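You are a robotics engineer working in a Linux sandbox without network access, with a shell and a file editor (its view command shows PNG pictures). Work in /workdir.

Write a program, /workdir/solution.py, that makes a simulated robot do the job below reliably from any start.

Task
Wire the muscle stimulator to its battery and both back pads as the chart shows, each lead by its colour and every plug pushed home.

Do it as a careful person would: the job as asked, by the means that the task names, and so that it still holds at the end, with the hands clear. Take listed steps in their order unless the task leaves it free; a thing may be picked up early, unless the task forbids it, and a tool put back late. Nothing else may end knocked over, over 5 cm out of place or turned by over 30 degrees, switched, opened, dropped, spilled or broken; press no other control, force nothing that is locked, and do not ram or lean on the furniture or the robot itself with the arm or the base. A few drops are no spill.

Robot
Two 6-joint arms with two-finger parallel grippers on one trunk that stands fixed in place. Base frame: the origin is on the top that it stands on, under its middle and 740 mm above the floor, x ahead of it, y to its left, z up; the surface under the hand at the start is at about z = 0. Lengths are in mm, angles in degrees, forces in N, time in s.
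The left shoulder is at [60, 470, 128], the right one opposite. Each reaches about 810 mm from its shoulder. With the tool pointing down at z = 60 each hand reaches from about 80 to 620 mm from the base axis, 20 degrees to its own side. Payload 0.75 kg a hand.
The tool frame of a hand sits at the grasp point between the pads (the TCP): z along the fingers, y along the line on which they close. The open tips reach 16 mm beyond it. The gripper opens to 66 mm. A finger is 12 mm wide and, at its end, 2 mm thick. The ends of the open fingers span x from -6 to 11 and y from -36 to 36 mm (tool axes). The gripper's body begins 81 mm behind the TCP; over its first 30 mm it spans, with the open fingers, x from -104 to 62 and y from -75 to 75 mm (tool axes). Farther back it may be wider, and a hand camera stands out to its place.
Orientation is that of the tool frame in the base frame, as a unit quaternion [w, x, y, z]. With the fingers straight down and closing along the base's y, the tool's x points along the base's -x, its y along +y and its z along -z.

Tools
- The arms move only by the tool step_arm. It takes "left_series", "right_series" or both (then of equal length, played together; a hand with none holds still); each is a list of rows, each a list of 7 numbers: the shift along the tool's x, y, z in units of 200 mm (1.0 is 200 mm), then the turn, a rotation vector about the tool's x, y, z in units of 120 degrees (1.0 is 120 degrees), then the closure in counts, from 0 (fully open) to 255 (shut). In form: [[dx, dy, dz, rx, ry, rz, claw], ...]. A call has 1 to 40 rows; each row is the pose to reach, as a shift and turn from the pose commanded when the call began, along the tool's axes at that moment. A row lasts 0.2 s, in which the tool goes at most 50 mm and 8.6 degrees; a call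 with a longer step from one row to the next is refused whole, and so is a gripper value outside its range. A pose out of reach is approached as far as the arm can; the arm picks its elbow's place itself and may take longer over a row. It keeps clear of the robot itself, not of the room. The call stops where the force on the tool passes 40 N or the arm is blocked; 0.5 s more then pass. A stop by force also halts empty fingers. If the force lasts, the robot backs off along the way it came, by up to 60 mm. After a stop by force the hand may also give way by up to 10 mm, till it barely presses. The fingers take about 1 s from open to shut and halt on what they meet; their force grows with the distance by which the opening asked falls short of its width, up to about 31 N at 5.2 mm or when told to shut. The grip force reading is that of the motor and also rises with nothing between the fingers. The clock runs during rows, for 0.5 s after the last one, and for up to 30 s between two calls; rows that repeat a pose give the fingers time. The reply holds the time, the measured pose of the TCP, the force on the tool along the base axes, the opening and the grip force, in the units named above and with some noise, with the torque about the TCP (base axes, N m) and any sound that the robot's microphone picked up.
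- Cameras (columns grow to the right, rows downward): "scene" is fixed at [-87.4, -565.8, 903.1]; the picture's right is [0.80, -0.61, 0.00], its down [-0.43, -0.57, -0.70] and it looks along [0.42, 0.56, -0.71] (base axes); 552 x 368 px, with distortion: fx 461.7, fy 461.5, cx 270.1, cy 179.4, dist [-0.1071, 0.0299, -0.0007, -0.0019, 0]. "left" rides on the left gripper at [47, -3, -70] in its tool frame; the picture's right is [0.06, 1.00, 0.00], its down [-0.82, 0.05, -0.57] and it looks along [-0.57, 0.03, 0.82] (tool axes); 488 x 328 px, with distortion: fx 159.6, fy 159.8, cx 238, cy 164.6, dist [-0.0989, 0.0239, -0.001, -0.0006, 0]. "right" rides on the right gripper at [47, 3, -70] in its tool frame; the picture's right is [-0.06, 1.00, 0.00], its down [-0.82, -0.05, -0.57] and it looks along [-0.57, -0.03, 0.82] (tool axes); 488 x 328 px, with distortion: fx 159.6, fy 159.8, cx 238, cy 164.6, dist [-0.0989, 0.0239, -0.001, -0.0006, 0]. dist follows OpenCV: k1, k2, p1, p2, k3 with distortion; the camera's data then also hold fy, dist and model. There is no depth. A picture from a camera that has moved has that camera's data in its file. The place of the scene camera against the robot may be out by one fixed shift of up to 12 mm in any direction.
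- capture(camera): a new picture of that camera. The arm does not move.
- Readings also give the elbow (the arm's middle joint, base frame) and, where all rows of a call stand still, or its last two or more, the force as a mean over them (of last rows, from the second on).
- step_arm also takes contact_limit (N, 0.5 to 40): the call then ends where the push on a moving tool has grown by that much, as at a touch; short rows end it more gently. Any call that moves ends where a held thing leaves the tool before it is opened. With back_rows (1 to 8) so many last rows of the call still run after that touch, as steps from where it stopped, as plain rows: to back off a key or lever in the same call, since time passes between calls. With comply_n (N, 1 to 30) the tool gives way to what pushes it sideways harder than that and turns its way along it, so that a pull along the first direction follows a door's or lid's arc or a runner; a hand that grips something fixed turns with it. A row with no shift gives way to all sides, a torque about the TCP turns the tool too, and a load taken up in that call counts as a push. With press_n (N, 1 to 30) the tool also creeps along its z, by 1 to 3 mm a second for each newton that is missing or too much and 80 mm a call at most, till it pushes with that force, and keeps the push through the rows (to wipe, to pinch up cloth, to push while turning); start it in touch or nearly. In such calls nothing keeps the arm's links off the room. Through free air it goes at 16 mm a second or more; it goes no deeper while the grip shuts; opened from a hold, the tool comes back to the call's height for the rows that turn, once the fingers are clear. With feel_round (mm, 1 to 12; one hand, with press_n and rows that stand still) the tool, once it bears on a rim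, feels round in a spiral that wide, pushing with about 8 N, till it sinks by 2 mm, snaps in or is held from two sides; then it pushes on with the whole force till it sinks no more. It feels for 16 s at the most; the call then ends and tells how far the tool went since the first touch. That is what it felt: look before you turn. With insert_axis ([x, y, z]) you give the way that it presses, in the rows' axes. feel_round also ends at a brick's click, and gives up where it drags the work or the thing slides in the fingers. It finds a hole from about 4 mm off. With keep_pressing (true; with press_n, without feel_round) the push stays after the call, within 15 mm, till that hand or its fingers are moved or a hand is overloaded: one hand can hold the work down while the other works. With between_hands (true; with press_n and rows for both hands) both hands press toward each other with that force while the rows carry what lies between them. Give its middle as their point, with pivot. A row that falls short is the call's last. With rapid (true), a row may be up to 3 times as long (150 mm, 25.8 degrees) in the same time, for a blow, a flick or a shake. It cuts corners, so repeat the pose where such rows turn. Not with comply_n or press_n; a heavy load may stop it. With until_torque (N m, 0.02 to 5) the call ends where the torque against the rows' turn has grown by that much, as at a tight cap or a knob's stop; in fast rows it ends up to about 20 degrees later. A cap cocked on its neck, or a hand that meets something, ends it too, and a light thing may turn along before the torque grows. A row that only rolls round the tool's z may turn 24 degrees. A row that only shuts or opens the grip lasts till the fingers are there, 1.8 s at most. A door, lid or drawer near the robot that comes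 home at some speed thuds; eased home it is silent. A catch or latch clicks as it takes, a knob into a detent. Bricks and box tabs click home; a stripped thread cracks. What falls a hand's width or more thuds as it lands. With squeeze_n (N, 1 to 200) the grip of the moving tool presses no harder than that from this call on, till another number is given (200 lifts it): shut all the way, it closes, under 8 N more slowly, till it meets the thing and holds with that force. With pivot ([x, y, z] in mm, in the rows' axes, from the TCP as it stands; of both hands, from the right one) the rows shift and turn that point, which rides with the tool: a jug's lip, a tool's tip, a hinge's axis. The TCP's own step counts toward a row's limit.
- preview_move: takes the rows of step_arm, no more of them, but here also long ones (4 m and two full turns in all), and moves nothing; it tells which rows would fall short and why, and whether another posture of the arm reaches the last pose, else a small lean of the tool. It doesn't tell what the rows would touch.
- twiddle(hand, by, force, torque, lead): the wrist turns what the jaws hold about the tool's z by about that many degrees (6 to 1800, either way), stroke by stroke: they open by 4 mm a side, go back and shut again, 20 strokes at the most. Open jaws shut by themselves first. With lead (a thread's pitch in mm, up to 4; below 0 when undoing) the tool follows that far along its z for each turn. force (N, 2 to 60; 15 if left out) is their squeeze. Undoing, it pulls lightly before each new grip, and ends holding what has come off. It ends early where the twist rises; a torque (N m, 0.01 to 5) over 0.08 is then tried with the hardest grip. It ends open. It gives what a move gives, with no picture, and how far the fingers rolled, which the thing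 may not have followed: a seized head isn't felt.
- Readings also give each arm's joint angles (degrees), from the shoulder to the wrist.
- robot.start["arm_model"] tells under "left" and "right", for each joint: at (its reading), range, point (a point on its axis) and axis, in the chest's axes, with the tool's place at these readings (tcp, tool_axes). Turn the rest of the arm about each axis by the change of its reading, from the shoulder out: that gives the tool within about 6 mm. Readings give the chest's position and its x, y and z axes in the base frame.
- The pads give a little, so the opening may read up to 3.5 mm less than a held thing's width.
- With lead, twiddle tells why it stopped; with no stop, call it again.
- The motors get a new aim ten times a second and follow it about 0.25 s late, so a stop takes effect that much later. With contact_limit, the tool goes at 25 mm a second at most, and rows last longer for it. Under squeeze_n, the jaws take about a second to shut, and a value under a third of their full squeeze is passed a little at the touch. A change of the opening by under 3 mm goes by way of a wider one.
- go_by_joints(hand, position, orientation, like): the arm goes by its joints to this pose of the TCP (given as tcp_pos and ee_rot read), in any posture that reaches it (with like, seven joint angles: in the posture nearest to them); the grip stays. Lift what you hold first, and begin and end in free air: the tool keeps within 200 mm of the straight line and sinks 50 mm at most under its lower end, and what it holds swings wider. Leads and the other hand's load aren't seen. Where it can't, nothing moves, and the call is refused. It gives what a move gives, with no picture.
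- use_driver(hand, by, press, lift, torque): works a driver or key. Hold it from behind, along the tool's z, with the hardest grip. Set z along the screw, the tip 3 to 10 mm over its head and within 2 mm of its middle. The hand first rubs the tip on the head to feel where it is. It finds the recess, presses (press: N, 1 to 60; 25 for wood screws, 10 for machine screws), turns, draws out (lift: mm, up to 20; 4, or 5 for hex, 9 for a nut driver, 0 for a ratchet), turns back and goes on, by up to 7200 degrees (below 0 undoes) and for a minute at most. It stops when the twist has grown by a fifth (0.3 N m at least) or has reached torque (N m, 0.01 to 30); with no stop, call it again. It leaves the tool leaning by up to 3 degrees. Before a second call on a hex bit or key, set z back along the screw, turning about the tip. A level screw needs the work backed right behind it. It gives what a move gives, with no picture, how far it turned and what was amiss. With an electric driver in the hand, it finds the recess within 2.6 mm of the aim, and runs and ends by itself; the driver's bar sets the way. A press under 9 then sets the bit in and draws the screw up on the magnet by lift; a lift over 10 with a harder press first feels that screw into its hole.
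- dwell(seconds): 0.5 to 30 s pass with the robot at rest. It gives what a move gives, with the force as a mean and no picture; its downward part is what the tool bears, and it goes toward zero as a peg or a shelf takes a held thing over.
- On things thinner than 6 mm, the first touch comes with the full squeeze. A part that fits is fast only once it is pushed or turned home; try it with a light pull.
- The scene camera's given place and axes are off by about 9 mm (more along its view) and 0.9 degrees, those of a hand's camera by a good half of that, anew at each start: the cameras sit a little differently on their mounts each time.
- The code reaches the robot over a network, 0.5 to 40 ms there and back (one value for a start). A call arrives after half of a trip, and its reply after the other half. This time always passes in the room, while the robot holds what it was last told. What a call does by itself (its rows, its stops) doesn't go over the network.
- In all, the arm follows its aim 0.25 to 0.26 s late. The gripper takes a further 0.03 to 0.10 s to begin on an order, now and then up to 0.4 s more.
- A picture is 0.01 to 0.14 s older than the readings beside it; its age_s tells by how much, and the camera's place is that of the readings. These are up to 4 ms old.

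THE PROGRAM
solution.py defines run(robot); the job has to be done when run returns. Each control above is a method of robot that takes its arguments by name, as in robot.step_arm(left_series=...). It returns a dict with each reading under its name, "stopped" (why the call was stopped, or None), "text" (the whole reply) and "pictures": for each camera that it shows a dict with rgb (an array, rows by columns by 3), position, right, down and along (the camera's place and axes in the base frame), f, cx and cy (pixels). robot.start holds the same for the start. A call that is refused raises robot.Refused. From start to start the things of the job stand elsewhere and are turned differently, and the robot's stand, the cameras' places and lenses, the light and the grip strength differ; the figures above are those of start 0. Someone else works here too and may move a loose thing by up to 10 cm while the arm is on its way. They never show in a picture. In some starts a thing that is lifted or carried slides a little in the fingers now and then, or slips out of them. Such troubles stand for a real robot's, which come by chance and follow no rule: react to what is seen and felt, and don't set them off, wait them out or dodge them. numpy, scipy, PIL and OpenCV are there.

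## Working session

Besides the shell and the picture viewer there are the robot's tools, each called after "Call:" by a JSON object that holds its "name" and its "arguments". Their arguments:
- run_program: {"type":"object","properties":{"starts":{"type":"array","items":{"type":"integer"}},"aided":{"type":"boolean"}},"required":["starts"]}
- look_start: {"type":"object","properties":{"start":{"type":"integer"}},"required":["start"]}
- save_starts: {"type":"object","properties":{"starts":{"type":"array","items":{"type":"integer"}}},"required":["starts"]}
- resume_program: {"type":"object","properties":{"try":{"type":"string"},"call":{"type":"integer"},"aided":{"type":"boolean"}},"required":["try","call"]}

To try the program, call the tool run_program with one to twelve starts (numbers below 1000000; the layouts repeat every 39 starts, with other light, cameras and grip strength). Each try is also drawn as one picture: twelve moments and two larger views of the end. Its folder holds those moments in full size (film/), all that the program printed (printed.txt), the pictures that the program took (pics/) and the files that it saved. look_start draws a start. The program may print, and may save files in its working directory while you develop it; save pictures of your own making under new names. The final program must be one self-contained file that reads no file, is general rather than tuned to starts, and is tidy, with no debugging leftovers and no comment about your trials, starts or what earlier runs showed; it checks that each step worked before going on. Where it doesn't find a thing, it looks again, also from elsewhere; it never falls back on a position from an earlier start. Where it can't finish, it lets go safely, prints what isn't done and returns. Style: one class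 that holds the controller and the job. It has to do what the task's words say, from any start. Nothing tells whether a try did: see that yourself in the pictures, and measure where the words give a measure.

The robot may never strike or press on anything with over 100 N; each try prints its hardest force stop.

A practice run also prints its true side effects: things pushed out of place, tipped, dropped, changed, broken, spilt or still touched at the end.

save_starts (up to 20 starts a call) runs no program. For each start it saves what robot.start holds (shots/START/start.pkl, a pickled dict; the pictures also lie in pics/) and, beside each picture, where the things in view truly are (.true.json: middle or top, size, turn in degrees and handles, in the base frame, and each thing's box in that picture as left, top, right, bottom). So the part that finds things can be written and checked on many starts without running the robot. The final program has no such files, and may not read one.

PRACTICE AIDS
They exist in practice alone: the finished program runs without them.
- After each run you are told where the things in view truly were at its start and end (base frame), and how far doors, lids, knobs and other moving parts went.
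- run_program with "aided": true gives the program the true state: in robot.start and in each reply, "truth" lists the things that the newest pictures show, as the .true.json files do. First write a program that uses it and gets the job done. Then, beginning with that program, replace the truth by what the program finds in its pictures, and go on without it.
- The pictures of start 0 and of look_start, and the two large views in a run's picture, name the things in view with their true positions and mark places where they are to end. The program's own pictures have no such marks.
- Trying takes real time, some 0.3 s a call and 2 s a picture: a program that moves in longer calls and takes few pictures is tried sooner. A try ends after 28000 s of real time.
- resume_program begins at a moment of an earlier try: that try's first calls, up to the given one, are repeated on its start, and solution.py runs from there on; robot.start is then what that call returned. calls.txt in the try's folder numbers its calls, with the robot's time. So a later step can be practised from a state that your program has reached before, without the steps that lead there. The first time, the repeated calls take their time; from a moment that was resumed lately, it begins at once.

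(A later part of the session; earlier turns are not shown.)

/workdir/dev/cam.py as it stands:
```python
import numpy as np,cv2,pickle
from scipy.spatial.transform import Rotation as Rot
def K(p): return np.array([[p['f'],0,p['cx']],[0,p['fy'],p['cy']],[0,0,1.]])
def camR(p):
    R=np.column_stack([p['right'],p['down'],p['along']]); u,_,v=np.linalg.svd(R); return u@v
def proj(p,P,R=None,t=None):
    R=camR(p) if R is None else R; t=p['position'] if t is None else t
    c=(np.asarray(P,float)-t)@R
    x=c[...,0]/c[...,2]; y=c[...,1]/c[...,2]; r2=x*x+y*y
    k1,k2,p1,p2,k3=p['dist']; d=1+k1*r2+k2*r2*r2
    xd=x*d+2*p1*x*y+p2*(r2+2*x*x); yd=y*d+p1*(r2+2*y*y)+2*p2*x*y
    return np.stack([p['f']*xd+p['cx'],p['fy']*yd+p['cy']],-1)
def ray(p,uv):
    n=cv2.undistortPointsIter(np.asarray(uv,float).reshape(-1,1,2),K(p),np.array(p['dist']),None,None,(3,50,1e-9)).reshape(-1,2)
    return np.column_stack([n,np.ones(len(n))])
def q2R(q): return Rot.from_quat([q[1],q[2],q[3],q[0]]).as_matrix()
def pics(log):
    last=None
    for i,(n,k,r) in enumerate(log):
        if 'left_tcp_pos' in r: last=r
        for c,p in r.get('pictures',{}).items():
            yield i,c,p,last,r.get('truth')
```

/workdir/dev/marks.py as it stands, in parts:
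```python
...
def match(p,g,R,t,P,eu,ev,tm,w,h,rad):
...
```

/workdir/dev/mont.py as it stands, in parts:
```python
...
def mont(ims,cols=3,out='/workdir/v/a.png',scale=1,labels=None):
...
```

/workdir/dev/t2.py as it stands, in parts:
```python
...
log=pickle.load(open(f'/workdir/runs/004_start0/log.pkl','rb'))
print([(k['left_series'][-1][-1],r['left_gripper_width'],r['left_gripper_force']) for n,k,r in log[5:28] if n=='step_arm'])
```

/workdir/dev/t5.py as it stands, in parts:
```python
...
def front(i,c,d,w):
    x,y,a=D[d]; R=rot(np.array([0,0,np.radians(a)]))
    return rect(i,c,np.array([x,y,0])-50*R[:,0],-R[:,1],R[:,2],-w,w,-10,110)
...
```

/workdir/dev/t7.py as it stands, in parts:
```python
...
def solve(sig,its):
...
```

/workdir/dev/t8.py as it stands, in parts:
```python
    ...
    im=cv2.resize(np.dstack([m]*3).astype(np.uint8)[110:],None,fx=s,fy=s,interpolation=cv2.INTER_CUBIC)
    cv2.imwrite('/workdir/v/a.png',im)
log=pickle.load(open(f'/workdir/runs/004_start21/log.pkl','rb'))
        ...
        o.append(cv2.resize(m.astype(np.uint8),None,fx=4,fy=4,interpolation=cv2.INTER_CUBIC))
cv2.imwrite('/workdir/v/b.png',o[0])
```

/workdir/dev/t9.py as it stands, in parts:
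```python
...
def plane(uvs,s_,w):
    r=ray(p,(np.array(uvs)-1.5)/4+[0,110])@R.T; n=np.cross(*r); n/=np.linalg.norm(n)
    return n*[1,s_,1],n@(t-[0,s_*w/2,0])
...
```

```bash
cd /workdir/dev && cat > t12.py <<'E'
from cam import *; from kin import *
np.set_printoptions(precision=2,suppress=True,linewidth=200)
def grav(kin,q):
    p,R,A,Pt=kin.fk(q,True)
    ms=[(1,.8,Pt[1]+.7*(Pt[2]-Pt[1])),(2,.73,Pt[2]+.62*(Pt[4]-Pt[2])),(5,.8,p-R[:,2]*115-R[:,0]*12)]
    return np.array([sum(A[j]@np.cross(c-Pt[j],[0,0,-9.81*m]) for l,m,c in ms if l>=j) for j in range(6)])/1000
for st in (0,2,21):
  log=pickle.load(open(f'/workdir/runs/004_start{st}/log.pkl','rb'))
  for h in ('left','right'):
    kin=Kin(log[0][2]['arm_model'][h]); E=[];T=[];G=[];Q=[]
    for i,(n,k,r) in enumerate(log):
        if h+'_tcp_pos' not in r or i<3: continue
        if 'cmd' in k: cmd=k['cmd'][h]
        q=np.radians(np.array(r[h+'_joint angles'])[J])
        qc=kin.ik(*cmd,q); Q.append(np.degrees(q))
        E.append(np.degrees(q-qc)); T.append(kin.jac(q).T@np.r_[np.array(r[h+'_ft_force'])/1000,r[h+'_torque']]); G.append(grav(kin,q))
    E,T,G,Q=map(np.array,(E,T,G,Q)); o=[]; D=np.vstack([np.zeros(6),np.diff(Q,axis=0)])
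    for j in range(6):
        A=np.column_stack([E[:,j],G[:,j],np.ones(len(E))]); c=np.linalg.lstsq(A,T[:,j],rcond=None)[0]
        k=np.arange(len(E))>len(E)-28
        o.append([*c,(A@c-T[:,j]).std(),np.median(E[k&(D[:,j]>.15),j]),np.median(E[k&(D[:,j]<-.15),j]),T[:,j].min(),T[:,j].max()])
    o=np.array(o).T
    print(st,h,'K',o[0],'g',o[1],'c',o[2],'sd',o[3]); print('     up',o[4],'dn',o[5],'T',o[6],o[7])
print(G.mean(0))
E
python3 t12.py
```

```text
0 left K [ 0.81  0.16  3.62 -0.26 -1.67  0.1 ] g [ 0.    0.15 -1.02 -0.29  0.07  0.66] c [-0.03 -0.6   1.49  0.08  0.   -0.  ] sd [0.51 0.61 0.85 0.28 1.09 0.07]
     up [-0.34  0.16 -0.05 -0.16 -0.21 -0.3 ] dn [0.44 1.12 1.07 0.27 0.26 0.3 ] T [-2.73 -1.32 -2.99 -0.56 -2.42 -0.13] [1.48 1.71 3.58 0.55 2.94 0.16]
0 right K [ 0.39 -0.15  3.91 -0.3  -2.16  0.08] g [ 0.    0.19 -1.49 -0.29  1.48  1.35] c [ 0.02 -0.76  2.96  0.08 -0.24  0.  ] sd [0.6  0.59 1.03 0.26 1.41 0.04]
     up [-0.19  0.2  -0.03 -0.16 -0.18 -0.47] dn [ 0.26  1.54  1.24  0.39 -0.    0.48] T [-2.67 -1.39 -3.73 -0.58 -3.3  -0.1 ] [1.45 2.5  4.34 0.55 3.43 0.15]
2 left K [ 0.73  0.13  3.3  -0.23 -0.51  0.04] g [ 0.    0.12 -0.16 -0.06 -1.85  1.68] c [-0.03 -0.45 -1.31  0.03  0.05 -0.01] sd [0.5  0.57 1.13 0.27 1.1  0.05]
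     up [-0.29  0.09  0.13 -0.1  -0.32 -0.16] dn [0.39 0.97 1.28 0.17 0.07 0.31] T [-1.88 -1.14 -2.55 -0.56 -1.86 -0.14] [0.9  1.79 3.63 0.66 2.37 0.1 ]
2 right K [ 0.67 -0.02  3.62 -0.31 -2.09  0.12] g [ 0.    0.18 -1.69 -0.46  0.84  1.32] c [ 0.05 -0.76  4.03  0.16  0.02  0.01] sd [0.6  0.51 1.   0.25 1.27 0.06]
     up [-0.27  0.39 -0.12  0.19 -0.02 -0.4 ] dn [0.1  1.56 0.93 0.3  0.03 0.21] T [-2.4  -1.35 -3.22 -0.75 -2.47 -0.13] [1.5  1.82 4.1  0.52 3.02 0.17]
21 left K [ 0.74  0.09  3.59 -0.03 -1.18  0.07] g [ 0.    0.1  -1.95 -0.13 -0.55 -1.37] c [-0.04 -0.36  4.6   0.08 -0.01  0.01] sd [0.49 0.5  1.   0.26 1.07 0.06]
     up [-0.33  0.27 -0.04 -0.12 -0.25 -0.17] dn [0.27 1.22 0.94 0.2  0.12 0.44] T [-1.75 -1.04 -3.37 -0.55 -2.54 -0.12] [0.92 1.63 3.67 0.53 2.52 0.16]
21 right K [ 0.46 -0.18  4.01 -0.32 -0.52  0.07] g [ 0.    0.23  0.84 -0.7  -0.77 -0.39] c [ 0.13 -0.86 -4.83  0.2  -0.06 -0.01] sd [0.54 0.48 1.2  0.26 1.35 0.06]
     up [-0.43  0.23  0.13 -0.01 -0.21 -0.33] dn [0.32 1.46 1.14 0.31 0.26 0.47] T [-1.99 -1.22 -3.15 -0.72 -2.28 -0.17] [1.11 1.96 4.19 0.6  2.78 0.14]
[ 0.    5.33  3.31  0.25  0.02 -0.  ]
```

```bash
cd /workdir/dev && cat > t13.py <<'E'
from cam import *; import json; from mont import mont
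np.set_printoptions(precision=2,suppress=True,linewidth=200)
S={}; TB=[]; crops={'black':[],'blue':[]}
plot=np.full((700,900,3),255,np.uint8)
for i in range(40):
    s=pickle.load(open(f'/workdir/shots/{i}/start.pkl','rb'))
    for c in('left','right'):
        rgb=s['pictures'][c]['rgb']; L=np.log(rgb+6.)
        if s[c+'_tcp_pos'][1]<-300: continue
        tb=np.median(L[:110,120:370].reshape(-1,3),0); TB.append(np.exp(tb)-6)
        def put(px,col):
            d=px-tb
            for a,b in zip(d[:,0]-d[:,1],d[:,2]-d[:,1]): cv2.circle(plot,(int(300+a*250),int(200-b*250)),0,col,-1)
        put(L[:110:12,120:370:12].reshape(-1,3),(200,200,200))
        for t in json.load(open(f'/workdir/shots/{i}/pics/000_{c}.true.json'))['things']:
            if 'plug' in t['name'] and 'box' in t:
                l,u,r,b=t['box']; x,y=(l+r)//2,(u+b)//2
                if b<118 and u>1 and l>40 and r<440:
                    n=t['name'].split()[0]; px=L[y-2:y+3,x-3:x+4].reshape(-1,3); S.setdefault(n,[]).append(np.median(px,0)-tb)
                    put(px,dict(red=(0,0,255),green=(0,160,0),blue=(255,0,0),yellow=(0,200,220),black=(0,0,0))[n])
                    if n in crops and y>16: crops[n].append(rgb[y-16:y+16,x-28:x+28,::-1])
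print(np.min(TB,0),np.median(TB,0),np.max(TB,0))
for n,v in S.items():
    v=np.array(v); f=np.column_stack([v[:,0]-v[:,1],v[:,2]-v[:,1],v[:,1]]); print(n,len(v),f.min(0),np.median(f,0),f.max(0))
mont(crops['black'][:35]+crops['blue'][:14],7,scale=3,out='/workdir/v/b.png')
b=cv2.imread('/workdir/v/b.png'); cv2.imwrite('/workdir/v/a.png',np.hstack([plot[:b.shape[0]],b]))
E
python3 t13.py
```

```text
[54. 69. 76.] [ 85. 103. 117.] [145. 176. 210.]
green 36 [-0.71 -0.72  0.02] [-0.57 -0.66  0.26] [-0.42 -0.53  0.61]
red 66 [ 0.67 -0.22 -0.88] [ 1.14 -0.17 -0.41] [ 1.32 -0.14 -0.03]
black 79 [ 0.1  -0.15 -1.02] [ 0.18 -0.11 -0.63] [ 0.24 -0.07 -0.19]
blue 77 [-0.42  0.18 -0.56] [-0.25  0.43 -0.1 ] [-0.11  0.48  0.16]
yellow 33 [ 0.18 -1.45 -0.02] [ 0.35 -1.21  0.46] [ 0.38 -0.47  0.7 ]
```

View /workdir/v/a.png

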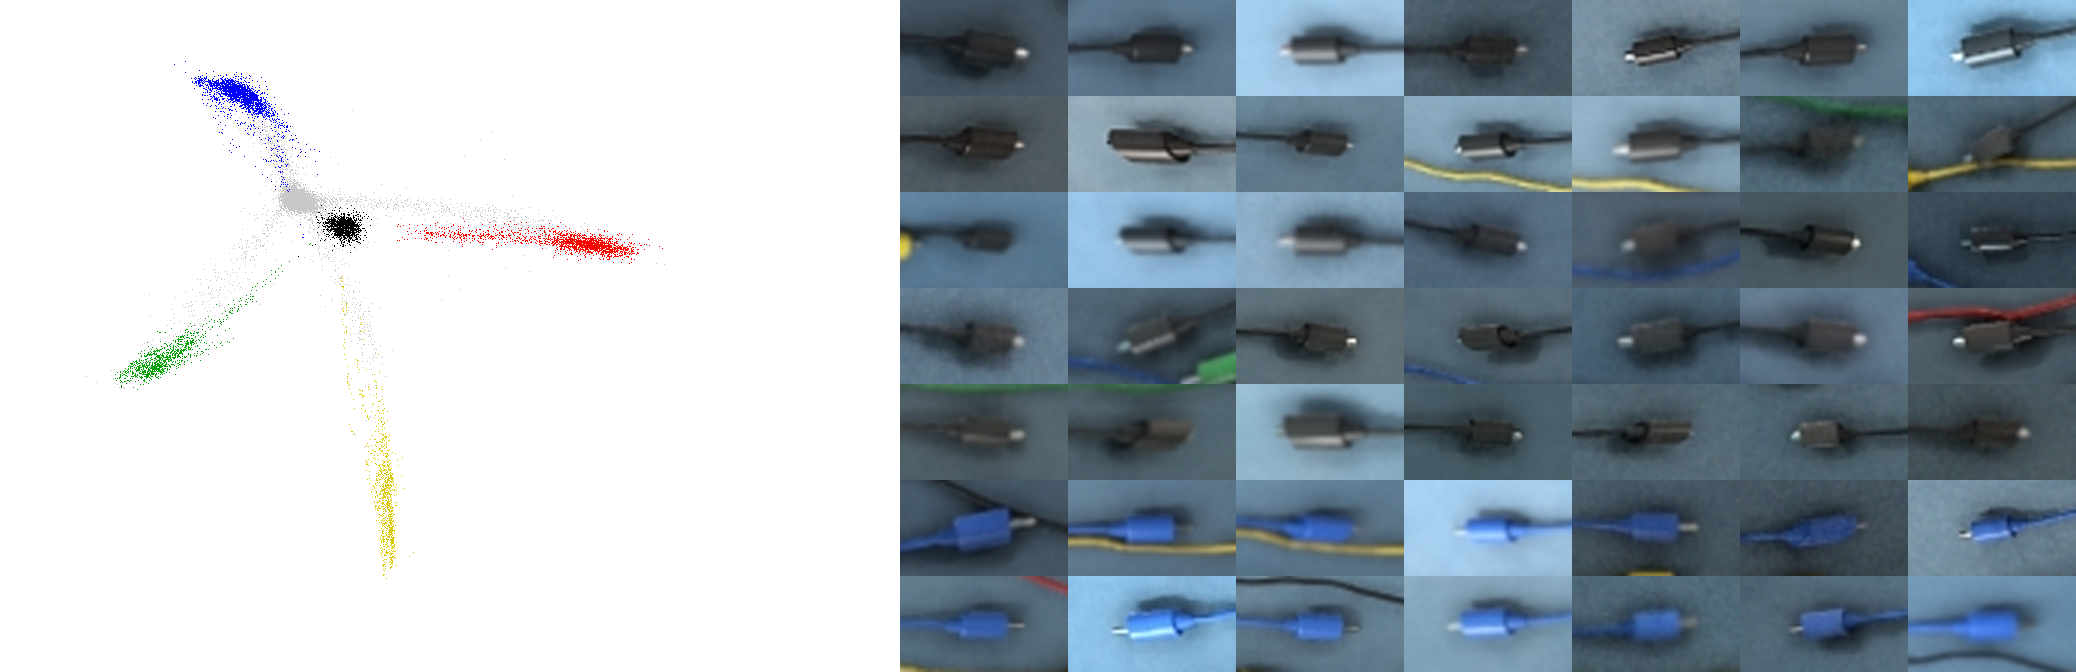

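```bash
mkdir -p /workdir/src && cd /workdir/src && cat > a_head.py <<'E'
"""Wires the muscle stimulator to its battery and both back pads as the chart shows.

Lengths are in mm and angles in radians unless a name or a docstring says degrees.
A pose is a 4 x 4 matrix in the base frame.
"""
import itertools
from types import SimpleNamespace as Record

import cv2
import numpy as np
from scipy.ndimage import gaussian_filter1d, map_coordinates
from scipy.optimize import linear_sum_assignment

DEG = np.pi / 180
JOINTS = [0, 1, 3, 4, 5, 6]
UP = np.array([0.0, 0.0, 1.0])

# The soft joints: stiffness (N m / rad), the band in which friction holds them, and the
# sag of shoulder and elbow for each mm that the wrist stands out from them.
STIFFNESS = np.array([43.0, 265.0, 227.0, 10.4, 37.0, 10.4])
FRICTION = np.array([0.33, 0.55, 0.53, 0.25, 0.22, 0.35]) * DEG
SAG = np.array([0.0, 0.0017, 0.0020, 0.0, 0.0, 0.0]) * DEG

# The devices: half width and height. All are equally deep, with the sockets in the front.
DEVICES = {"left pad": (75, 70), "battery": (35, 80), "stimulator": (125, 85), "right pad": (75, 70)}
HALF_DEPTH = 50.0
SOCKET_HEIGHT = 44.5
LABEL_RISE = 17.7
# Each socket: its device, its place along the front, and its place across the chart.
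SOCKETS = {
    "A": ("left pad", -30, -172.0), "B": ("left pad", 30, -137.6),
    "OUT": ("battery", 0, -80.0), "POWER": ("stimulator", -96, -29.7),
    "1": ("stimulator", -48, -2.6), "2": ("stimulator", 0, 24.7),
    "3": ("stimulator", 48, 52.0), "4": ("stimulator", 96, 78.8),
    "C": ("right pad", -30, 134.7), "D": ("right pad", 30, 169.0),
}
CHART_FOOT, CHART_LEAN = 103.5, 29.3 * DEG
CHART_LABEL_ROW, CHART_WIRE_ROW = 228.8, 179.0
CHART_SQUARES = [(-184.2, 83.0), (-184.2, 53.0), (-184.2, 23.0), (17.3, 83.0), (17.3, 53.0)]

# The printed characters as strokes (x, y, x, y, ...), 14 units high.
GLYPHS = {
    "1": [(-3.5, 3.5, .5, 5.9, .5, -6), (-3.4, -6, 4.1, -6)],
    "2": [(-3.6, 3.5, -2.7, 5.5, 0, 6.2, 2.6, 5.4, 3.2, 3.2, 2.1, .9, -2.4, -3, -3.7, -5.9, 3.7, -5.9)],
    "3": [(-3.5, 3.9, -2.4, 5.7, 0, 6.2, 2.3, 5.5, 2.9, 3.4, 1.7, 1, -.7, .3),
          (-.7, .3, 2.1, -.4, 3.5, -3, 2.6, -5.4, 0, -6.1, -2.7, -5.5, -3.8, -3.7)],
    "4": [(2.1, -6, 2.1, 5.9, 1.4, 5.9, -4.5, -3, 4.3, -3)],
    "A": [(-5.5, -6, -.6, 5.8, .4, 5.8, 5.3, -6), (-3.5, -2.4, 3.3, -2.4)],
    "B": [(.4, .2, 3.7, -.8, 4.8, -3, 3.8, -5.3, .9, -6, -4.7, -6, -4.7, 5.9),
          (-4.7, 5.9, .4, 5.9, 3, 5.3, 3.7, 3.4, 2.7, 1.2, .4, .2, -4.7, .2)],
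    "C": [(4.6, 3.9, 2.7, 5.5, .3, 6.1, -2.5, 5.3, -4.5, 3, -5.3, 0),
          (4.6, -3.9, 2.7, -5.5, .3, -6.1, -2.5, -5.3, -4.5, -3, -5.3, 0)],
    "D": [(-4.6, -5.9, -4.6, 5.9, -.5, 5.9, 3, 4.7, 4.9, .2, 3.1, -4.5, -.3, -5.9, -4.6, -5.9)],
    "O": [(0, 6.1, 2.8, 5.3, 4.8, 3, 5.6, 0, 4.8, -3, 2.8, -5.3, 0, -6.1),
          (0, 6.1, -2.8, 5.3, -4.8, 3, -5.6, 0, -4.8, -3, -2.8, -5.3, 0, -6.1)],
    "U": [(-4.7, 6, -4.7, -2, -3.6, -5, 0, -6.1, 3.6, -5, 4.7, -2, 4.7, 6)],
    "T": [(-5, 5.9, 5, 5.9), (0, 5.9, 0, -5.9)],
}
OUT_LETTERS = {"O": -11.8, "U": 1.4, "T": 13.1}
STAMP_SCALE = 4

# Edges of a finger's outline as (x, out from the opening, z) in the tool frame.
FINGER_EDGES = np.array([
    [(14.7, 15.1, -15.1), (8.6, 2.3, 14.6)], [(7.4, 0.1, 15.8), (-0.8, -0.1, 15.3)],
    [(-2.0, 0.1, 13.5), (-23.2, 6.1, -45.2)], [(-18.4, 7.8, -60.7), (-18.5, 7.8, -62.9)],
    [(8.3, 5.2, -32.8), (10.4, 5.9, -42.6)], [(11.6, 6.3, -44.9), (17.6, 6.8, -51.2)],
    [(16.0, 7.8, -56.0), (7.5, 7.8, -56.0)]])
FULL_OPENING = 66.0
E
cat > b_geom.py <<'E'


class Wiring:
    """The controller and the job."""

    def __init__(self, robot):
        self.robot = robot
        self.reading = robot.start
        self.left, self.right = self.arms = [self.make_arm("left", 1), self.make_arm("right", -1)]
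        self.marks = self.make_marks()
        self.places = {}
        self.filled = {}
        self.plugs = []

    # ------------------------------------------------------------------ geometry

    @staticmethod
    def turn(vector):
        return cv2.Rodrigues(np.array(vector, float))[0]

    @staticmethod
    def turn_vector(rotation):
        skew = np.array([rotation[2, 1] - rotation[1, 2], rotation[0, 2] - rotation[2, 0],
                         rotation[1, 0] - rotation[0, 1]]) / 2
        if np.linalg.norm(skew) < 1e-3 and np.trace(rotation) > 0:
            return skew
        return cv2.Rodrigues(np.array(rotation))[0].ravel()

    @staticmethod
    def pose(position, rotation):
        matrix = np.eye(4)
        matrix[:3, :3], matrix[:3, 3] = rotation, position
        return matrix

    @staticmethod
    def frame(*axes):
        """The rotation that is nearest to these three axes."""
        u, _, v = np.linalg.svd(np.column_stack(axes))
        return u @ v

    @staticmethod
    def apply(pose, points):
        return np.asarray(points, float) @ pose[:3, :3].T + pose[:3, 3]

    @staticmethod
    def within(pose, points):
        return (np.asarray(points, float) - pose[:3, 3]) @ pose[:3, :3]

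    @staticmethod
    def shifted(pose, shift):
        result = pose.copy()
        result[:3, 3] += shift
        return result

    def attitude(self, heading=0.0, pitch=0.0, roll=0.0):
        """Fingers down, pitched forward, rolled to the left and headed that way (degrees)."""
        return (self.turn([0, 0, heading * DEG]) @ self.turn([roll * DEG, 0, 0])
                @ self.turn([0, -pitch * DEG, 0]) @ np.diag([-1.0, 1.0, -1.0]))

    def difference(self, start, end):
        return np.r_[end[:3, 3] - start[:3, 3], self.turn_vector(end[:3, :3] @ start[:3, :3].T)]

    def between(self, start, end, step, step_degrees):
        """Evenly spaced poses from after start up to end."""
        change = self.difference(start, end)
        count = int(max(np.linalg.norm(change[:3]) / step,
                        np.linalg.norm(change[3:]) / DEG / step_degrees)) + 1
        return [self.pose(start[:3, 3] + part * change[:3], self.turn(part * change[3:]) @ start[:3, :3])
                for part in np.arange(1, count + 1) / count]

    @staticmethod
    def fit(unknowns, terms, rounds=6, nudge=1e-5):
        """Robust least squares, in place.

        unknowns: (array, its expected value, its spread). terms: (function that gives errors
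        in units of their spread, the arrays on which it depends).
        """
        ends = np.cumsum([len(array) for array, _, _ in unknowns])
        slots = {id(array): range(end - len(array), end) for (array, _, _), end in zip(unknowns, ends)}
        prior = np.concatenate([np.ones(len(array)) / np.square(spread) for array, _, spread in unknowns])
        for _ in range(rounds):
            normal = np.diag(prior)
            slope = prior * np.concatenate([array - mean for array, mean, _ in unknowns])
            for function, arrays in terms:
                error, columns, index = function(), [], []
                for array in arrays:
                    for k, slot in enumerate(slots.get(id(array), ())):
                        array[k] += nudge
                        columns.append((function() - error) / nudge)
                        array[k] -= nudge
                        index.append(slot)
                weighted = np.array(columns) / (1 + (error / 2.5) ** 2)
                normal[np.ix_(index, index)] += weighted @ np.array(columns).T
                slope[index] += weighted @ error
            step = np.linalg.solve(normal, slope)
            for array, _, _ in unknowns:
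                array -= step[slots[id(array)]]
E
cat > c_arm.py <<'E'

    # ------------------------------------------------------------------ the arms

    def make_arm(self, side, sign):
        """An arm's model. Its true joint angles are the readings plus offset plus drift."""
        start = self.robot.start
        model, picture = start["arm_model"][side], start["pictures"][side]
        chest = np.round(start["chest position"])
        axes = np.array(model["axis"], float)[JOINTS]
        home = self.pose(model["tcp"] + chest, self.frame(*model["tool_axes"]))
        mount = np.linalg.inv(home) @ self.told_camera(picture)
        return Record(
            side=side, sign=sign, home=home, home_angles=np.array(model["at"])[JOINTS] * DEG,
            axes=axes / np.linalg.norm(axes, axis=1, keepdims=True),
            points=np.array(model["point"])[JOINTS] + chest, limits=np.array(model["range"])[JOINTS] * DEG,
            offset=np.zeros(6), drift=np.zeros(6), told_mount=mount, mount_error=np.zeros(6),
            command=home, command_known=False, opening=FULL_OPENING, push=np.zeros(6),
            sense=np.zeros(6), lens=self.make_lens(picture), held=None)

    def chain(self, arm, angles):
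        """The tool's pose, and each joint's axis and a point on it."""
        rotation, shift = np.eye(3), np.zeros(3)
        axes, points = np.empty((6, 3)), np.empty((6, 3))
        for k, change in enumerate(angles - arm.home_angles):
            axes[k], points[k] = rotation @ arm.axes[k], rotation @ arm.points[k] + shift
            rotation = rotation @ self.turn(arm.axes[k] * change)
            shift = points[k] - rotation @ arm.points[k]
        return self.pose(shift, rotation) @ arm.home, axes, points

    def forward(self, arm, angles):
        return self.chain(arm, angles)[0]

    def inverse(self, arm, pose, seed=None):
        """The joint angles for a pose, or None if it is out of reach."""
        if seed is None:
            out = pose[:2, 3] - arm.points[0, :2]
            bearing = np.arctan2(out[1], out[0])
            twist = (np.arctan2(-pose[0, 1], pose[1, 1]) - bearing + np.pi) % (2 * np.pi) - np.pi
            seed = np.array([-arm.sign * bearing, 0.2, 1.6, 0.0, 1.3, arm.sign * twist])
        angles = np.array(seed, float)
        for _ in range(30):
            reached, axes, points = self.chain(arm, angles)
            jacobian = np.vstack([np.cross(axes, reached[:3, 3] - points).T, axes.T])
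            step = np.linalg.lstsq(jacobian, self.difference(reached, pose), rcond=None)[0]
            size = np.abs(step).max()
            angles += step * 0.4 / max(size, 0.4)
            if size < 1e-4:
                inside = (angles > arm.limits[:, 0] + 3 * DEG) & (angles < arm.limits[:, 1] - 3 * DEG)
                return angles if inside.all() else None
        return None

    def read_angles(self, arm):
        """The joint readings, refined by the finer reading of the tool's place."""
        angles = np.array(self.reading[arm.side + "_joint angles"])[JOINTS] * DEG
        pose, axes, points = self.chain(arm, angles)
        jacobian = np.cross(axes, pose[:3, 3] - points).T
        error = self.reading[arm.side + "_tcp_pos"] - pose[:3, 3]
        return angles + jacobian.T @ np.linalg.solve(jacobian @ jacobian.T + 200.0 ** 2 * np.eye(3), error)

    def angles(self, arm):
        return self.read_angles(arm) + arm.offset + arm.drift

    def tool(self, arm):
        return self.forward(arm, self.angles(arm))

    def mount(self, arm):
        """The camera's pose in the tool frame."""
        return self.pose(arm.told_mount[:3, 3] + arm.mount_error[:3],
                         self.turn(arm.mount_error[3:]) @ arm.told_mount[:3, :3])

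    def sag(self, arm, angles):
        _, axes, points = self.chain(arm, angles)
        return -SAG * np.cross(axes, points[4] - points)[:, 2]

    def width(self, arm):
        return self.reading[arm.side + "_gripper_width"]

    def send(self, commands, hold=0):
        """Plays (arm, commanded poses) pairs together. False if the robot stopped on the way."""
        tracks = []
        for arm, poses in commands:
            track = [arm.command]
            for pose in poses:
                track += self.between(track[-1], pose, 48, 8.2)
            tracks.append((arm, track[1:]))
        count = max(len(track) for _, track in tracks) + hold
        for first in range(0, count, 20):
            series = {}
            for arm, track in tracks:
                claw = float(np.clip(255 * (1 - arm.opening / FULL_OPENING), 0, 255))
                part = [track[min(k, len(track) - 1)] for k in range(first, min(first + 20, count))]
                steps = [np.linalg.inv(arm.command) @ pose for pose in part]
                series[arm.side + "_series"] = [
                    np.r_[step[:3, 3] / 200, self.turn_vector(step[:3, :3]) / (120 * DEG), claw].tolist()
                    for step in steps]
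                arm.command = part[-1]
            self.reading = self.robot.step_arm(**series)
            if self.reading["stopped"]:
                for arm, _ in tracks:
                    angles = self.read_angles(arm)
                    arm.command = self.forward(arm, angles - self.sag(arm, angles))
                    arm.command_known = False
                return False
        return True

    def plan(self, arm, goals, step=35.0, step_degrees=7.0):
        """Commands that lead the true tool through the goals, allowing for sag and friction."""
        angles = self.angles(arm)
        path, commands = [self.forward(arm, angles)], []
        for goal in goals:
            path += self.between(path[-1], goal, step, step_degrees)
        for pose in path[1:]:
            wanted = self.inverse(arm, pose, angles)
            if wanted is None:
                continue
            arm.sense = np.clip(arm.sense + (wanted - angles) / (0.03 * DEG), -1, 1)
            angles = wanted
            commands.append(self.forward(
                arm, angles - arm.offset - arm.drift - self.sag(arm, angles) + FRICTION * arm.sense))
        return arm, commands or [arm.command]

    def move(self, arm, *goals, step=35.0, step_degrees=7.0, hold=1):
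        return self.send([self.plan(arm, goals, step, step_degrees)], hold)

    def set_opening(self, arm, opening):
        arm.opening = opening
        return self.send([(arm, [arm.command])], 1)

    def anchor(self, arm):
        """Makes the commanded pose known by naming it outright. The hand must be in free air."""
        rotation = self.turn_vector(arm.command[:3, :3])
        angle = np.linalg.norm(rotation)
        try:
            self.reading = self.robot.go_by_joints(
                hand=arm.side, position=arm.command[:3, 3].tolist(),
                orientation=np.r_[np.cos(angle / 2), np.sin(angle / 2) * rotation / angle].tolist(),
                like=self.reading[arm.side + "_joint angles"])
            arm.command_known = not self.reading["stopped"]
        except self.robot.Refused:
            arm.command_known = False
E
cat > d_see.py <<'E'

    # ------------------------------------------------------------------ the cameras

    def told_camera(self, picture):
        return self.pose(picture["position"], self.frame(picture["right"], picture["down"], picture["along"]))

    @staticmethod
    def make_lens(picture):
        focus = np.array([picture["f"], picture.get("fy", picture["f"])])
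        centre = np.array([picture["cx"], picture["cy"]]) - 0.5
        distortion = np.array(picture.get("dist", np.zeros(5)), float)
        rows, columns = picture["rgb"].shape[:2]
        pixels = np.dstack(np.meshgrid(np.arange(columns), np.arange(rows))).astype(float)
        matrix = np.array([[focus[0], 0, centre[0]], [0, focus[1], centre[1]], [0, 0, 1]])
        flat = cv2.undistortPointsIter(pixels.reshape(-1, 1, 2), matrix, distortion, None, None, (3, 40, 1e-6))
        rays = np.dstack([flat.reshape(rows, columns, 2), np.ones((rows, columns))])
        return Record(focus=focus, centre=centre, distortion=distortion, rays=rays, size=np.array([columns, rows]))

    def project(self, lens, camera, points):
        local = self.within(camera, points)
        depth = np.maximum(local[..., 2], 0.3 * np.hypot(local[..., 0], local[..., 1]) + 1e-6)
        x, y = local[..., 0] / depth, local[..., 1] / depth
        k1, k2, p1, p2, k3 = lens.distortion
        r2 = x * x + y * y
        scale = 1 + r2 * (k1 + r2 * (k2 + r2 * k3))
        return np.stack([x * scale + 2 * p1 * x * y + p2 * (r2 + 2 * x * x),
                         y * scale + p1 * (r2 + 2 * y * y) + 2 * p2 * x * y], -1) * lens.focus + lens.centre

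    @staticmethod
    def sample(image, pixels):
        if image.ndim == 3:
            return np.stack([Wiring.sample(image[..., k], pixels) for k in range(image.shape[2])], -1)
        return map_coordinates(image, [pixels[..., 1], pixels[..., 0]], order=1, mode="nearest")

    def camera(self, view):
        arm = view.arm
        return self.forward(arm, view.angles + arm.offset + view.drift) @ self.mount(arm)

    def pixels(self, view, points):
        return self.project(view.arm.lens, self.camera(view), points)

    def at_height(self, view, pixels, height):
        """Where the rays through these pixels meet a level plane."""
        camera = self.camera(view)
        rays = self.sample(view.arm.lens.rays, np.asarray(pixels, float)) @ camera[:3, :3].T
        return camera[:3, 3] + rays * (height - camera[2, 3]) / np.minimum(rays[..., 2:], -1e-3)

    def flatten(self, view, image, points):
        """The image as it falls on a grid of points."""
        return cv2.remap(image, self.pixels(view, points).astype(np.float32), None, cv2.INTER_LINEAR)

    def look(self, arm):
        rgb = self.robot.capture(camera=arm.side)["pictures"][arm.side]["rgb"].astype(np.float32)
        return Record(arm=arm, rgb=rgb, grey=rgb @ np.float32([0.3, 0.59, 0.11]), width=self.width(arm),
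                      angles=self.read_angles(arm), drift=arm.drift.copy(), seen=[])

    def finger_outline(self, arm, mount):
        """Pixels along the edges of the open fingers, and the outward normals there."""
        part = np.linspace(0, 1, 8)[None, :, None]
        points = FINGER_EDGES[:, :1] * (1 - part) + FINGER_EDGES[:, 1:] * part + [0, FULL_OPENING / 2, 0]
        pixels = self.project(arm.lens, mount, np.stack([points * [1, -1, 1], points[:, ::-1]]))
        along = np.gradient(pixels, axis=2)
        normals = along[..., ::-1] * [1, -1] / np.linalg.norm(along, axis=-1, keepdims=True)
        return pixels.reshape(-1, 2), normals.reshape(-1, 2)

    def calibrate_mount(self, arm, views):
        """Finds how the camera sits from the open fingers, which stand still in all its pictures."""
        mean = np.mean([view.grey for view in views], axis=0)
        level = np.log(mean + 10)

        def contrast(shift):
            pixels, normals = self.finger_outline(arm, self.shifted(arm.told_mount, shift))
            return np.tanh(3 * (self.sample(level, pixels + 4 * normals)
                                - self.sample(level, pixels - 4 * normals))).mean()

        coarse = max(itertools.product(np.arange(-15, 16, 3.0), repeat=3), key=contrast)
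        arm.mount_error[:3] = max(np.add(coarse, list(itertools.product(range(-2, 3), repeat=3))), key=contrast)
        for reach in (4.0, 2.5, 1.5):
            pixels, normals = self.finger_outline(arm, self.mount(arm))
            line = pixels[:, None] + np.arange(-reach, reach + 0.01, 0.1)[:, None] * normals[:, None]
            across = 0.7 * normals[:, None]
            rise = gaussian_filter1d(self.sample(mean, line + across) - self.sample(mean, line - across), 3)
            edge, clear = line[np.arange(len(line)), rise.argmax(1)], rise.max(1) > 6

            def errors():
                return ((self.finger_outline(arm, self.mount(arm))[0] - edge) * normals).sum(1) * clear / 0.3

            self.fit([(arm.mount_error, 0, [6] * 3 + [0.5 * DEG] * 3)], [(errors, [arm.mount_error])])
        return np.mean(clear & (np.abs(errors()) < 3))

    # ------------------------------------------------------------------ devices and chart

    @staticmethod
    def stamp(shapes, size, half):
        """A picture of (shape, shift to the right) pairs, each of that height, on a blank."""
        half = np.array(half) * STAMP_SCALE
        rows, columns = np.indices(2 * half[::-1] + 1)
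        image = np.zeros(rows.shape, np.uint8)
        for shape, shift in shapes:
            x, y, unit = columns - half[0], rows - half[1], size * STAMP_SCALE / 14
            if shape in GLYPHS:
                strokes = [np.reshape(stroke, (-1, 2)) * [unit, -unit] + half + [shift * STAMP_SCALE, 0]
                           for stroke in GLYPHS[shape]]
                cv2.polylines(image, [np.int32(np.round(16 * stroke)) for stroke in strokes],
                              False, 255, int(2.4 * unit), cv2.LINE_AA, 4)
            else:
                distance = np.hypot(x, y) if shape == "dot" else np.maximum(abs(x), abs(y))
                image = np.uint8(255 * np.clip(7 * unit + 0.5 - distance, 0, 1))
        return image.astype(np.float32) / 255

    def make_marks(self):
        """The holes, labels and squares by which devices and chart are located."""
        marks = []

        def add(owner, socket, kind, at, ink, shapes, size, half):
            marks.append(Record(owner=owner, socket=socket, kind=kind, at=np.array([*at, 0.0]),
                                half=np.array(half), image=ink * self.stamp(shapes, size, half)))

        for socket, (owner, along, across) in SOCKETS.items():
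            ink, row = -1 if owner == "stimulator" else 1, SOCKET_HEIGHT + LABEL_RISE
            add(owner, socket, "hole", (along, SOCKET_HEIGHT), -1, [("dot", 0)],
                4.6 if socket in GLYPHS else 6.2, (7, 7))
            if socket in GLYPHS:
                add(owner, socket, "label", (along, row), ink, [(socket, 0)], 13, (11, 9))
                add("chart", socket, "label", (across, CHART_LABEL_ROW), ink, [(socket, 0)], 24, (15, 18))
        for middle in OUT_LETTERS.values():
            add("battery", "OUT", "label", (middle, SOCKET_HEIGHT + LABEL_RISE), 1,
                [(letter, along - middle) for letter, along in OUT_LETTERS.items()], 12, (10, 9))
        for at in CHART_SQUARES:
            add("chart", None, "square", at, -1, [("square", 0)], 21, (15, 16))
        return marks

    def face(self, owner, place=None):
        """The frame of a thing's front: x to the right, y up it, z out of it.

        A place is (x, y, heading) of the middle of the front's lower edge.
        """
        x, y, heading = self.places[owner] if place is None else place
        lean, foot = (CHART_LEAN, CHART_FOOT) if owner == "chart" else (0.0, 0.0)
        ahead = np.array([np.cos(heading), np.sin(heading), 0])
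        up, out = np.cos(lean) * UP + np.sin(lean) * ahead, np.sin(lean) * UP - np.cos(lean) * ahead
        return self.pose([x, y, foot], np.column_stack([[ahead[1], -ahead[0], 0], up, out]))

    def socket_place(self, socket):
        """The middle of a socket's mouth, and the direction into it."""
        owner, along, _ = SOCKETS[socket]
        face = self.face(owner)
        return self.apply(face, [along, SOCKET_HEIGHT, 0]), -face[:3, 2]

    def match_mark(self, view, camera, mark, reach):
        """The pixel of a mark within reach of where it is expected, or None."""
        face, fine = self.face(mark.owner), 4
        steps = [(0, 0, 0), (.5, 0, 0), (0, .5, 0), (-.5, 0, 0), (0, -.5, 0)]
        around = self.project(view.arm.lens, camera, self.apply(face, mark.at + steps))
        affine = (around[1:3] - around[3:]).T
        half = np.ceil(np.abs(affine) @ mark.half).astype(int)
        low = np.round(around[0]).astype(int) - half - reach
        high = low + 2 * (half + reach) + 1
        if (low.min() < 0 or (high > view.arm.lens.size).any()
                or np.linalg.svd(affine, compute_uv=False)[1] * mark.half.min() < 2.6):
            return None
        scale = fine * affine @ np.diag([1, -1]) / STAMP_SCALE

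        def draw(image, shift, blur):
            origin = fine * (half + shift) + (fine - 1) / 2 - scale @ mark.half * STAMP_SCALE
            large = cv2.warpAffine(image, np.column_stack([scale, origin]), (fine * (2 * half + 1)).tolist())
            return cv2.resize(cv2.GaussianBlur(large, (0, 0), blur * fine), None,
                              fx=1 / fine, fy=1 / fine, interpolation=cv2.INTER_AREA)

        region = np.s_[low[1]:high[1], low[0]:high[0]]
        window = view.rgb[region].min(2) if mark.kind == "square" else view.grey[region]
        shift = np.zeros(2)
        inside = draw(np.ones_like(mark.image), shift, 0.1) > 0.5
        model = draw(mark.image, shift, 0.6)
        scores = cv2.matchTemplate(window, model, cv2.TM_CCOEFF_NORMED, mask=inside.astype(np.float32))
        _, best, _, (column, row) = cv2.minMaxLoc(np.nan_to_num(scores, posinf=0, neginf=0))
        if best < 0.7:
            return None
        values = window[row:row + len(model), column:column + model.shape[1]][inside]
        for _ in range(3):
            down, right = np.gradient(model)
            basis = np.column_stack([model[inside], -right[inside], -down[inside],
                                     np.ones(len(values)), *np.nonzero(inside)])
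            weights = np.linalg.lstsq(basis, values, rcond=None)[0]
            if weights[0] < 14:
                return None
            shift += 0.85 * np.clip(weights[1:3] / weights[0], -0.7, 0.7)
            model = draw(mark.image, shift, 0.6)
        if np.std(values - basis @ weights) > 0.52 * weights[0] * model[inside].std():
            return None
        return low + half + [column, row] + shift

    def match_marks(self, view, reach, owners=None):
        camera = self.camera(view)
        marks = [mark for mark in self.marks if mark.owner in (owners or self.places)
                 and not (mark.kind == "hole" and mark.socket in self.filled)]
        found = [(mark, self.match_mark(view, camera, mark, reach)) for mark in marks]
        view.seen = [(mark, pixel) for mark, pixel in found if pixel is not None]

    def search_marks(self, view, groups, owner, distances, rows, span):
        """Seeks groups of marks on upright fronts at any of these distances.

        Gives (score, [(mark, pixel), ...], the owner's rough place) for each group's best match.
        """
        step = 2.0 if owner == "chart" else 1.0
        middle = self.camera(view)[1, 3]
        across, up = np.meshgrid(np.arange(-span, span, step), np.arange(rows[1], rows[0], -step))
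        grid = np.dstack([across, up, 0 * up])
        faces = [self.face(owner, (distance, middle, 0.0)) for distance in distances]
        flats = [self.flatten(view, view.grey, self.apply(face, grid)) for face in faces]
        ripple = np.float32(np.indices(up.shape).sum(0) % 2) * 8
        results = []
        for group in groups:
            low = np.min([mark.at[:2] - mark.half for mark in group], axis=0)
            high = np.max([mark.at[:2] + mark.half for mark in group], axis=0)
            model = np.zeros(np.int32((high - low)[::-1] * STAMP_SCALE) + 2, np.float32)
            for mark in group:
                column, row = np.int32(STAMP_SCALE * (np.abs(mark.at[:2] - [low[0], high[1]]) - mark.half))
                model[row:row + len(mark.image), column:column + mark.image.shape[1]] = mark.image
            stride = int(step * STAMP_SCALE)
            model = cv2.GaussianBlur(model, (0, 0), stride)[::stride, ::stride]
            peaks = [cv2.minMaxLoc(cv2.matchTemplate(flat + ripple, model, cv2.TM_CCOEFF_NORMED)) for flat in flats]
            best = int(np.argmax([peak[1] for peak in peaks]))
            column, row = peaks[best][3]
            origin = grid[row, column] - [low[0], high[1], 0]
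            pixels = self.pixels(view, self.apply(faces[best], [origin + mark.at for mark in group]))
            place = np.r_[self.apply(faces[best], origin * [1, 0, 0])[:2], 0.0]
            results.append((peaks[best][1], list(zip(group, pixels)), place))
        return results

    def search_devices(self, view):
        """Recognises sockets anywhere in a picture; gives the rough places of their devices."""
        groups = [[mark for mark in self.marks if mark.socket == socket and mark.owner != "chart"
                   and not (mark.kind == "hole" and socket in self.filled)]
                  for socket in SOCKETS if socket != "POWER"]
        back = self.camera(view)[0, 3]
        distances = back + np.geomspace(max(300 - back, 70), max(460 - back, 120), 7)
        view.seen, rough = [], []
        for score, pairs, place in sorted(self.search_marks(view, groups, "battery", distances, (0, 115), 240),
                                          key=lambda result: -result[0]):
            taken = any(np.linalg.norm(pixel - other) < 6 for _, pixel in pairs for _, other in view.seen)
            if score > (0.78 if len(pairs) > 1 else 0.86) and not taken:
                view.seen += pairs
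                rough.append((pairs[0][0].owner, place))
        return rough

    def search_chart(self, view):
        group = [mark for mark in self.marks if mark.owner == "chart" and mark.socket in ("1", "2", "3", "4")]
        score, pairs, place = self.search_marks(view, [group], "chart", (470, 510, 550, 590), (170, 290), 330)[0]
        view.seen += pairs if score > 0.75 else []
        return [("chart", place)] if score > 0.75 else []

    def mark_errors(self, view):
        faces = {owner: self.face(owner) for owner in {mark.owner for mark, _ in view.seen}}
        points = [self.apply(faces[mark.owner], mark.at) for mark, _ in view.seen]
        return self.pixels(view, points) - [pixel for _, pixel in view.seen]

    def adjust(self, views, unknowns, spread, rounds=5):
        """Fits the unknowns, and each view's drift, to the marks seen in the views."""
        views = [view for view in views if view.seen]
        terms = [(lambda view=view: self.mark_errors(view).ravel() / spread,
                  [view.drift, view.arm.offset, view.arm.mount_error,
                   *(self.places[owner] for owner in {mark.owner for mark, _ in view.seen})]) for view in views]
        self.fit(unknowns + [(view.drift, 0, 0.15 * DEG) for view in views], terms, rounds)

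    def calibrate(self, views):
        """Finds the joints' offsets and the places of devices and chart from these pictures."""
        def adopt(sightings):
            for owner in {owner for owner, _ in sightings}:
                self.places[owner] = np.median([place for name, place in sightings if name == owner], axis=0)

        def refine(spread):
            places = [(place, place.copy() * [1, 1, 0], [50, 50, 0.2]) for place in self.places.values()]
            self.adjust(views, of_arms + places, spread)

        of_arms = [(arm.offset, 0, np.array([1.5, 1.5, 1.5, 4, 4, 4]) * DEG) for arm in self.arms]
        of_arms += [(arm.mount_error, arm.mount_error.copy(), [0.3] * 3 + [0.2 * DEG] * 3) for arm in self.arms]
        adopt([sighting for view in views for sighting in self.search_devices(view)])
        for spread in (8, 2, 0.7):
            refine(spread)
        adopt([sighting for view in views for sighting in self.search_chart(view)])
        refine(1.5)
        for reach, spread in ((5, 0.4), (3, 0.12)):
            for view in views:
                self.match_marks(view, reach)
            refine(spread)
        good = [mark.owner for view in views if view.seen
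                for (mark, _), error in zip(view.seen, self.mark_errors(view)) if np.linalg.norm(error) < 0.5]
        return all(good.count(owner) >= 6 for owner in [*DEVICES, "chart"])

    def look_from(self, stations):
        """Pictures by both hands from (x, y, z, heading, pitch, roll) pairs, mirrored for the right."""
        views = []
        for pair in stations:
            self.send([self.plan(arm, [self.pose([x, arm.sign * y, z],
                                                 self.attitude(arm.sign * heading, pitch, arm.sign * roll))])
                       for arm, (x, y, z, heading, pitch, roll) in zip(self.arms, pair)], 2)
            views += [self.look(arm) for arm in self.arms]
        return views

    def survey(self):
        for arm in self.arms:
            self.anchor(arm)
        stations = [(300, 330, 150, -10, 42, 0), (265, 290, 85, 0, 8, 0), (290, 200, 140, -30, 40, 8),
                    (290, 60, 135, 10, 45, -5), (270, 40, 85, 0, 12, -22), (260, 150, 100, 25, 20, 10)]
        views = self.look_from(zip(stations, stations[3:] + stations[:3]))
        for arm in self.arms:
            self.calibrate_mount(arm, [view for view in views if view.arm is arm])
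        self.calibrate(views)
        return views
E
cat > ../dev/harness.py <<'E'


import pickle, time, traceback, os
class Logged:
    def __init__(s, robot):
        s.r = robot; s.start = robot.start; s.Refused = robot.Refused; s.log = [('start', {}, robot.start)]; s.notes = open('notes.txt', 'w'); s.t0 = time.time()
    def __getattr__(s, name):
        def call(**k):
            r = getattr(s.r, name)(**k)
            s.log.append((name, k, r))
            extra = [l for l in r['text'].split('\n') if not l.startswith(('time_s', 'left', 'right', 'chest', 'taken'))]
            if extra or r.get('stopped'): s.note(name, 'SAYS', extra, r.get('stopped'))
            return r
        return call
    def note(s, *a):
        with np.printoptions(precision=2, suppress=True, linewidth=200):
            print('[%d %ds]' % (len(s.log) - 1, time.time() - s.t0), *[round(float(x), 2) if isinstance(x, (float, np.floating)) else x for x in a], file=s.notes, flush=True)
def checkpoint(w, tag=''):
    n = len(w.robot.log) - 1
    pickle.dump({k: v for k, v in w.__dict__.items() if k not in ('robot', 'marks')}, open('ck_%s.pkl' % (tag or n), 'wb')); w.robot.note('checkpoint', tag, n)
def restore(robot, path):
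    w = Wiring.__new__(Wiring); w.__dict__.update(pickle.load(open(path, 'rb'))); w.robot = robot; w.marks = w.make_marks()
    return w
def run(robot):
    L = Logged(robot)
    try: experiment(L)
    except Exception: L.note(traceback.format_exc()); print(traceback.format_exc()[-600:])
    finally: pickle.dump(L.log, open('log.pkl', 'wb'))
E
cat > ../dev/x1.py <<'E'
def experiment(L):
    w=Wiring(L); views=w.survey()
    for a in w.arms: L.note(a.side,a.offset/DEG,a.mount_error[:3],a.mount_error[3:]/DEG)
    for o,p in w.places.items(): L.note(o,p[:2]+50*np.array([np.cos(p[2]),np.sin(p[2])]),p[2]/DEG)
    for v in views: L.note(len(v.seen),np.median(np.abs(w.mark_errors(v))) if v.seen else 0,v.drift/DEG)
    w.send([w.plan(a,[w.pose([260,a.sign*330,160],w.attitude())]) for a in w.arms])
    checkpoint(w,'survey')
    a=w.left
    tr=L.start['truth']; ends=[np.array(t['corners']) for t in tr if t['name']=='yellow lead'][0]
    c=max([np.array(t['centre']) for t in tr if t['name']=='yellow plug'],key=lambda c:c[1]); e=ends[np.argmin(np.linalg.norm(ends-c,axis=1))]; d=(c-e)/np.linalg.norm(c-e)
    R=w.attitude(np.arctan2(d[1],d[0])/DEG,8,0); g=w.pose(c-3*d-R@[3,0,10],R)
    a.opening=34
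    def rep(goal): L.note('err',w.difference(goal,w.tool(a))/[1,1,1,DEG,DEG,DEG],'F',w.reading['left_ft_force'],w.width(a),w.reading['left_gripper_force'])
    for z in (100,50,20,8,4,0,-2,-4,-6,-8,-10):
        w.move(a,w.shifted(g,[0,0,z])); rep(w.shifted(g,[0,0,z]))
        if z in(100,50,20,0): w.look(a)
    w.move(a,w.shifted(g,[0,0,0])); rep(g)
    w.set_opening(a,0); rep(g); w.look(a)
    w.move(a,w.shifted(g,[0,0,50])); rep(g); w.look(a)
    s,n=w.socket_place('A'); R=w.attitude(np.arctan2(n[1],n[0])/DEG,8,0); g=w.pose(s-30*n-R@[3,0,10],R)
    w.move(a,w.shifted(g,-50*n+[0,0,20])); w.look(a)
    for back in (30,15,6):
        w.move(a,w.shifted(g,-back*n)); rep(w.shifted(g,-back*n)); w.look(a)
    L.note(L.preview_move(left_series=[[0,0,0,0,0,0,255]])['text'])
    w.reading=L.dwell(seconds=0.5)
    L.note([t for t in w.reading['truth'] if t['name']=='yellow plug'], s, w.tool(a))
    checkpoint(w,'front')
E
cat > ../mk.sh <<'E'
#!/bin/bash
cd /workdir; cat src/[a-y]_*.py dev/harness.py dev/$1.py > solution.py; cat src/[a-y]_*.py > dev/sol.py; python3 -c "import ast;ast.parse(open('solution.py').read())"
E
chmod +x ../mk.sh; ../mk.sh x1
```

```text
(no output)
```

Call:
{"name": "run_program", "arguments": {"starts": [21], "aided": true}}

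```text
start 21: the program ran to its end; ended at 46 s after 51 calls; force stops 1, the hardest at 43 N; side effects: st yellow lead a is still touched; picture: runs/005_start21/film.png
truly, at the start (base frame, mm): green lead middle [185.0, -39.0, 3.0]; green plug middle [202.0, 225.0, 8.0], turned -3.0 degrees; green plug middle [166.0, -302.0, 8.0], turned 175.0 degrees; red lead middle [273.0, -36.0, 3.0]; red plug middle [253.0, 227.0, 8.0], turned 4.0 degrees; red plug middle [292.0, -297.0, 8.0], turned -177.0 degrees; black lead middle [269.0, 96.0, 3.0]; black plug middle [264.0, 357.0, 8.0], turned 2.0 degrees; black plug middle [262.0, -165.0, 8.0], turned 179.0 degrees; blue lead middle [325.0, -2.0, 3.0]; blue plug middle [310.0, 262.0, 8.0], turned -177.0 degrees; blue plug middle [343.0, -265.0, 8.0], turned 4.0 degrees; yellow lead middle [348.0, 96.0, 3.0]; yellow plug middle [337.0, 360.0, 8.0], turned -178.0 degrees; yellow plug middle [361.0, -168.0, 8.0], turned 4.0 degrees; muscle stimulator middle [485.0, -6.0, 43.0], turned -90.0 degrees
truly, at the end (base frame, mm): green lead middle [185.0, -39.0, 3.0]; green plug middle [202.0, 225.0, 8.0], turned -3.0 degrees; green plug middle [166.0, -302.0, 8.0], turned 175.0 degrees; red lead middle [273.0, -36.0, 3.0]; red plug middle [253.0, 227.0, 8.0], turned 4.0 degrees; red plug middle [292.0, -297.0, 8.0], turned -177.0 degrees; black lead middle [269.0, 96.0, 3.0]; black plug middle [264.0, 357.0, 8.0], turned 2.0 degrees; black plug middle [262.0, -165.0, 8.0], turned 179.0 degrees; blue lead middle [325.0, -2.0, 3.0]; blue plug middle [310.0, 262.0, 8.0], turned -177.0 degrees; blue plug middle [343.0, -265.0, 8.0], turned 4.0 degrees; yellow lead middle [317.0, 123.0, 10.0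]; yellow plug middle [375.0, 340.0, 38.0], turned 106.0 degrees; yellow plug middle [358.0, -135.0, 8.0], turned -169.0 degrees; left back pad middle [467.0, 328.0, 48.0], turned -80.0 degrees
```

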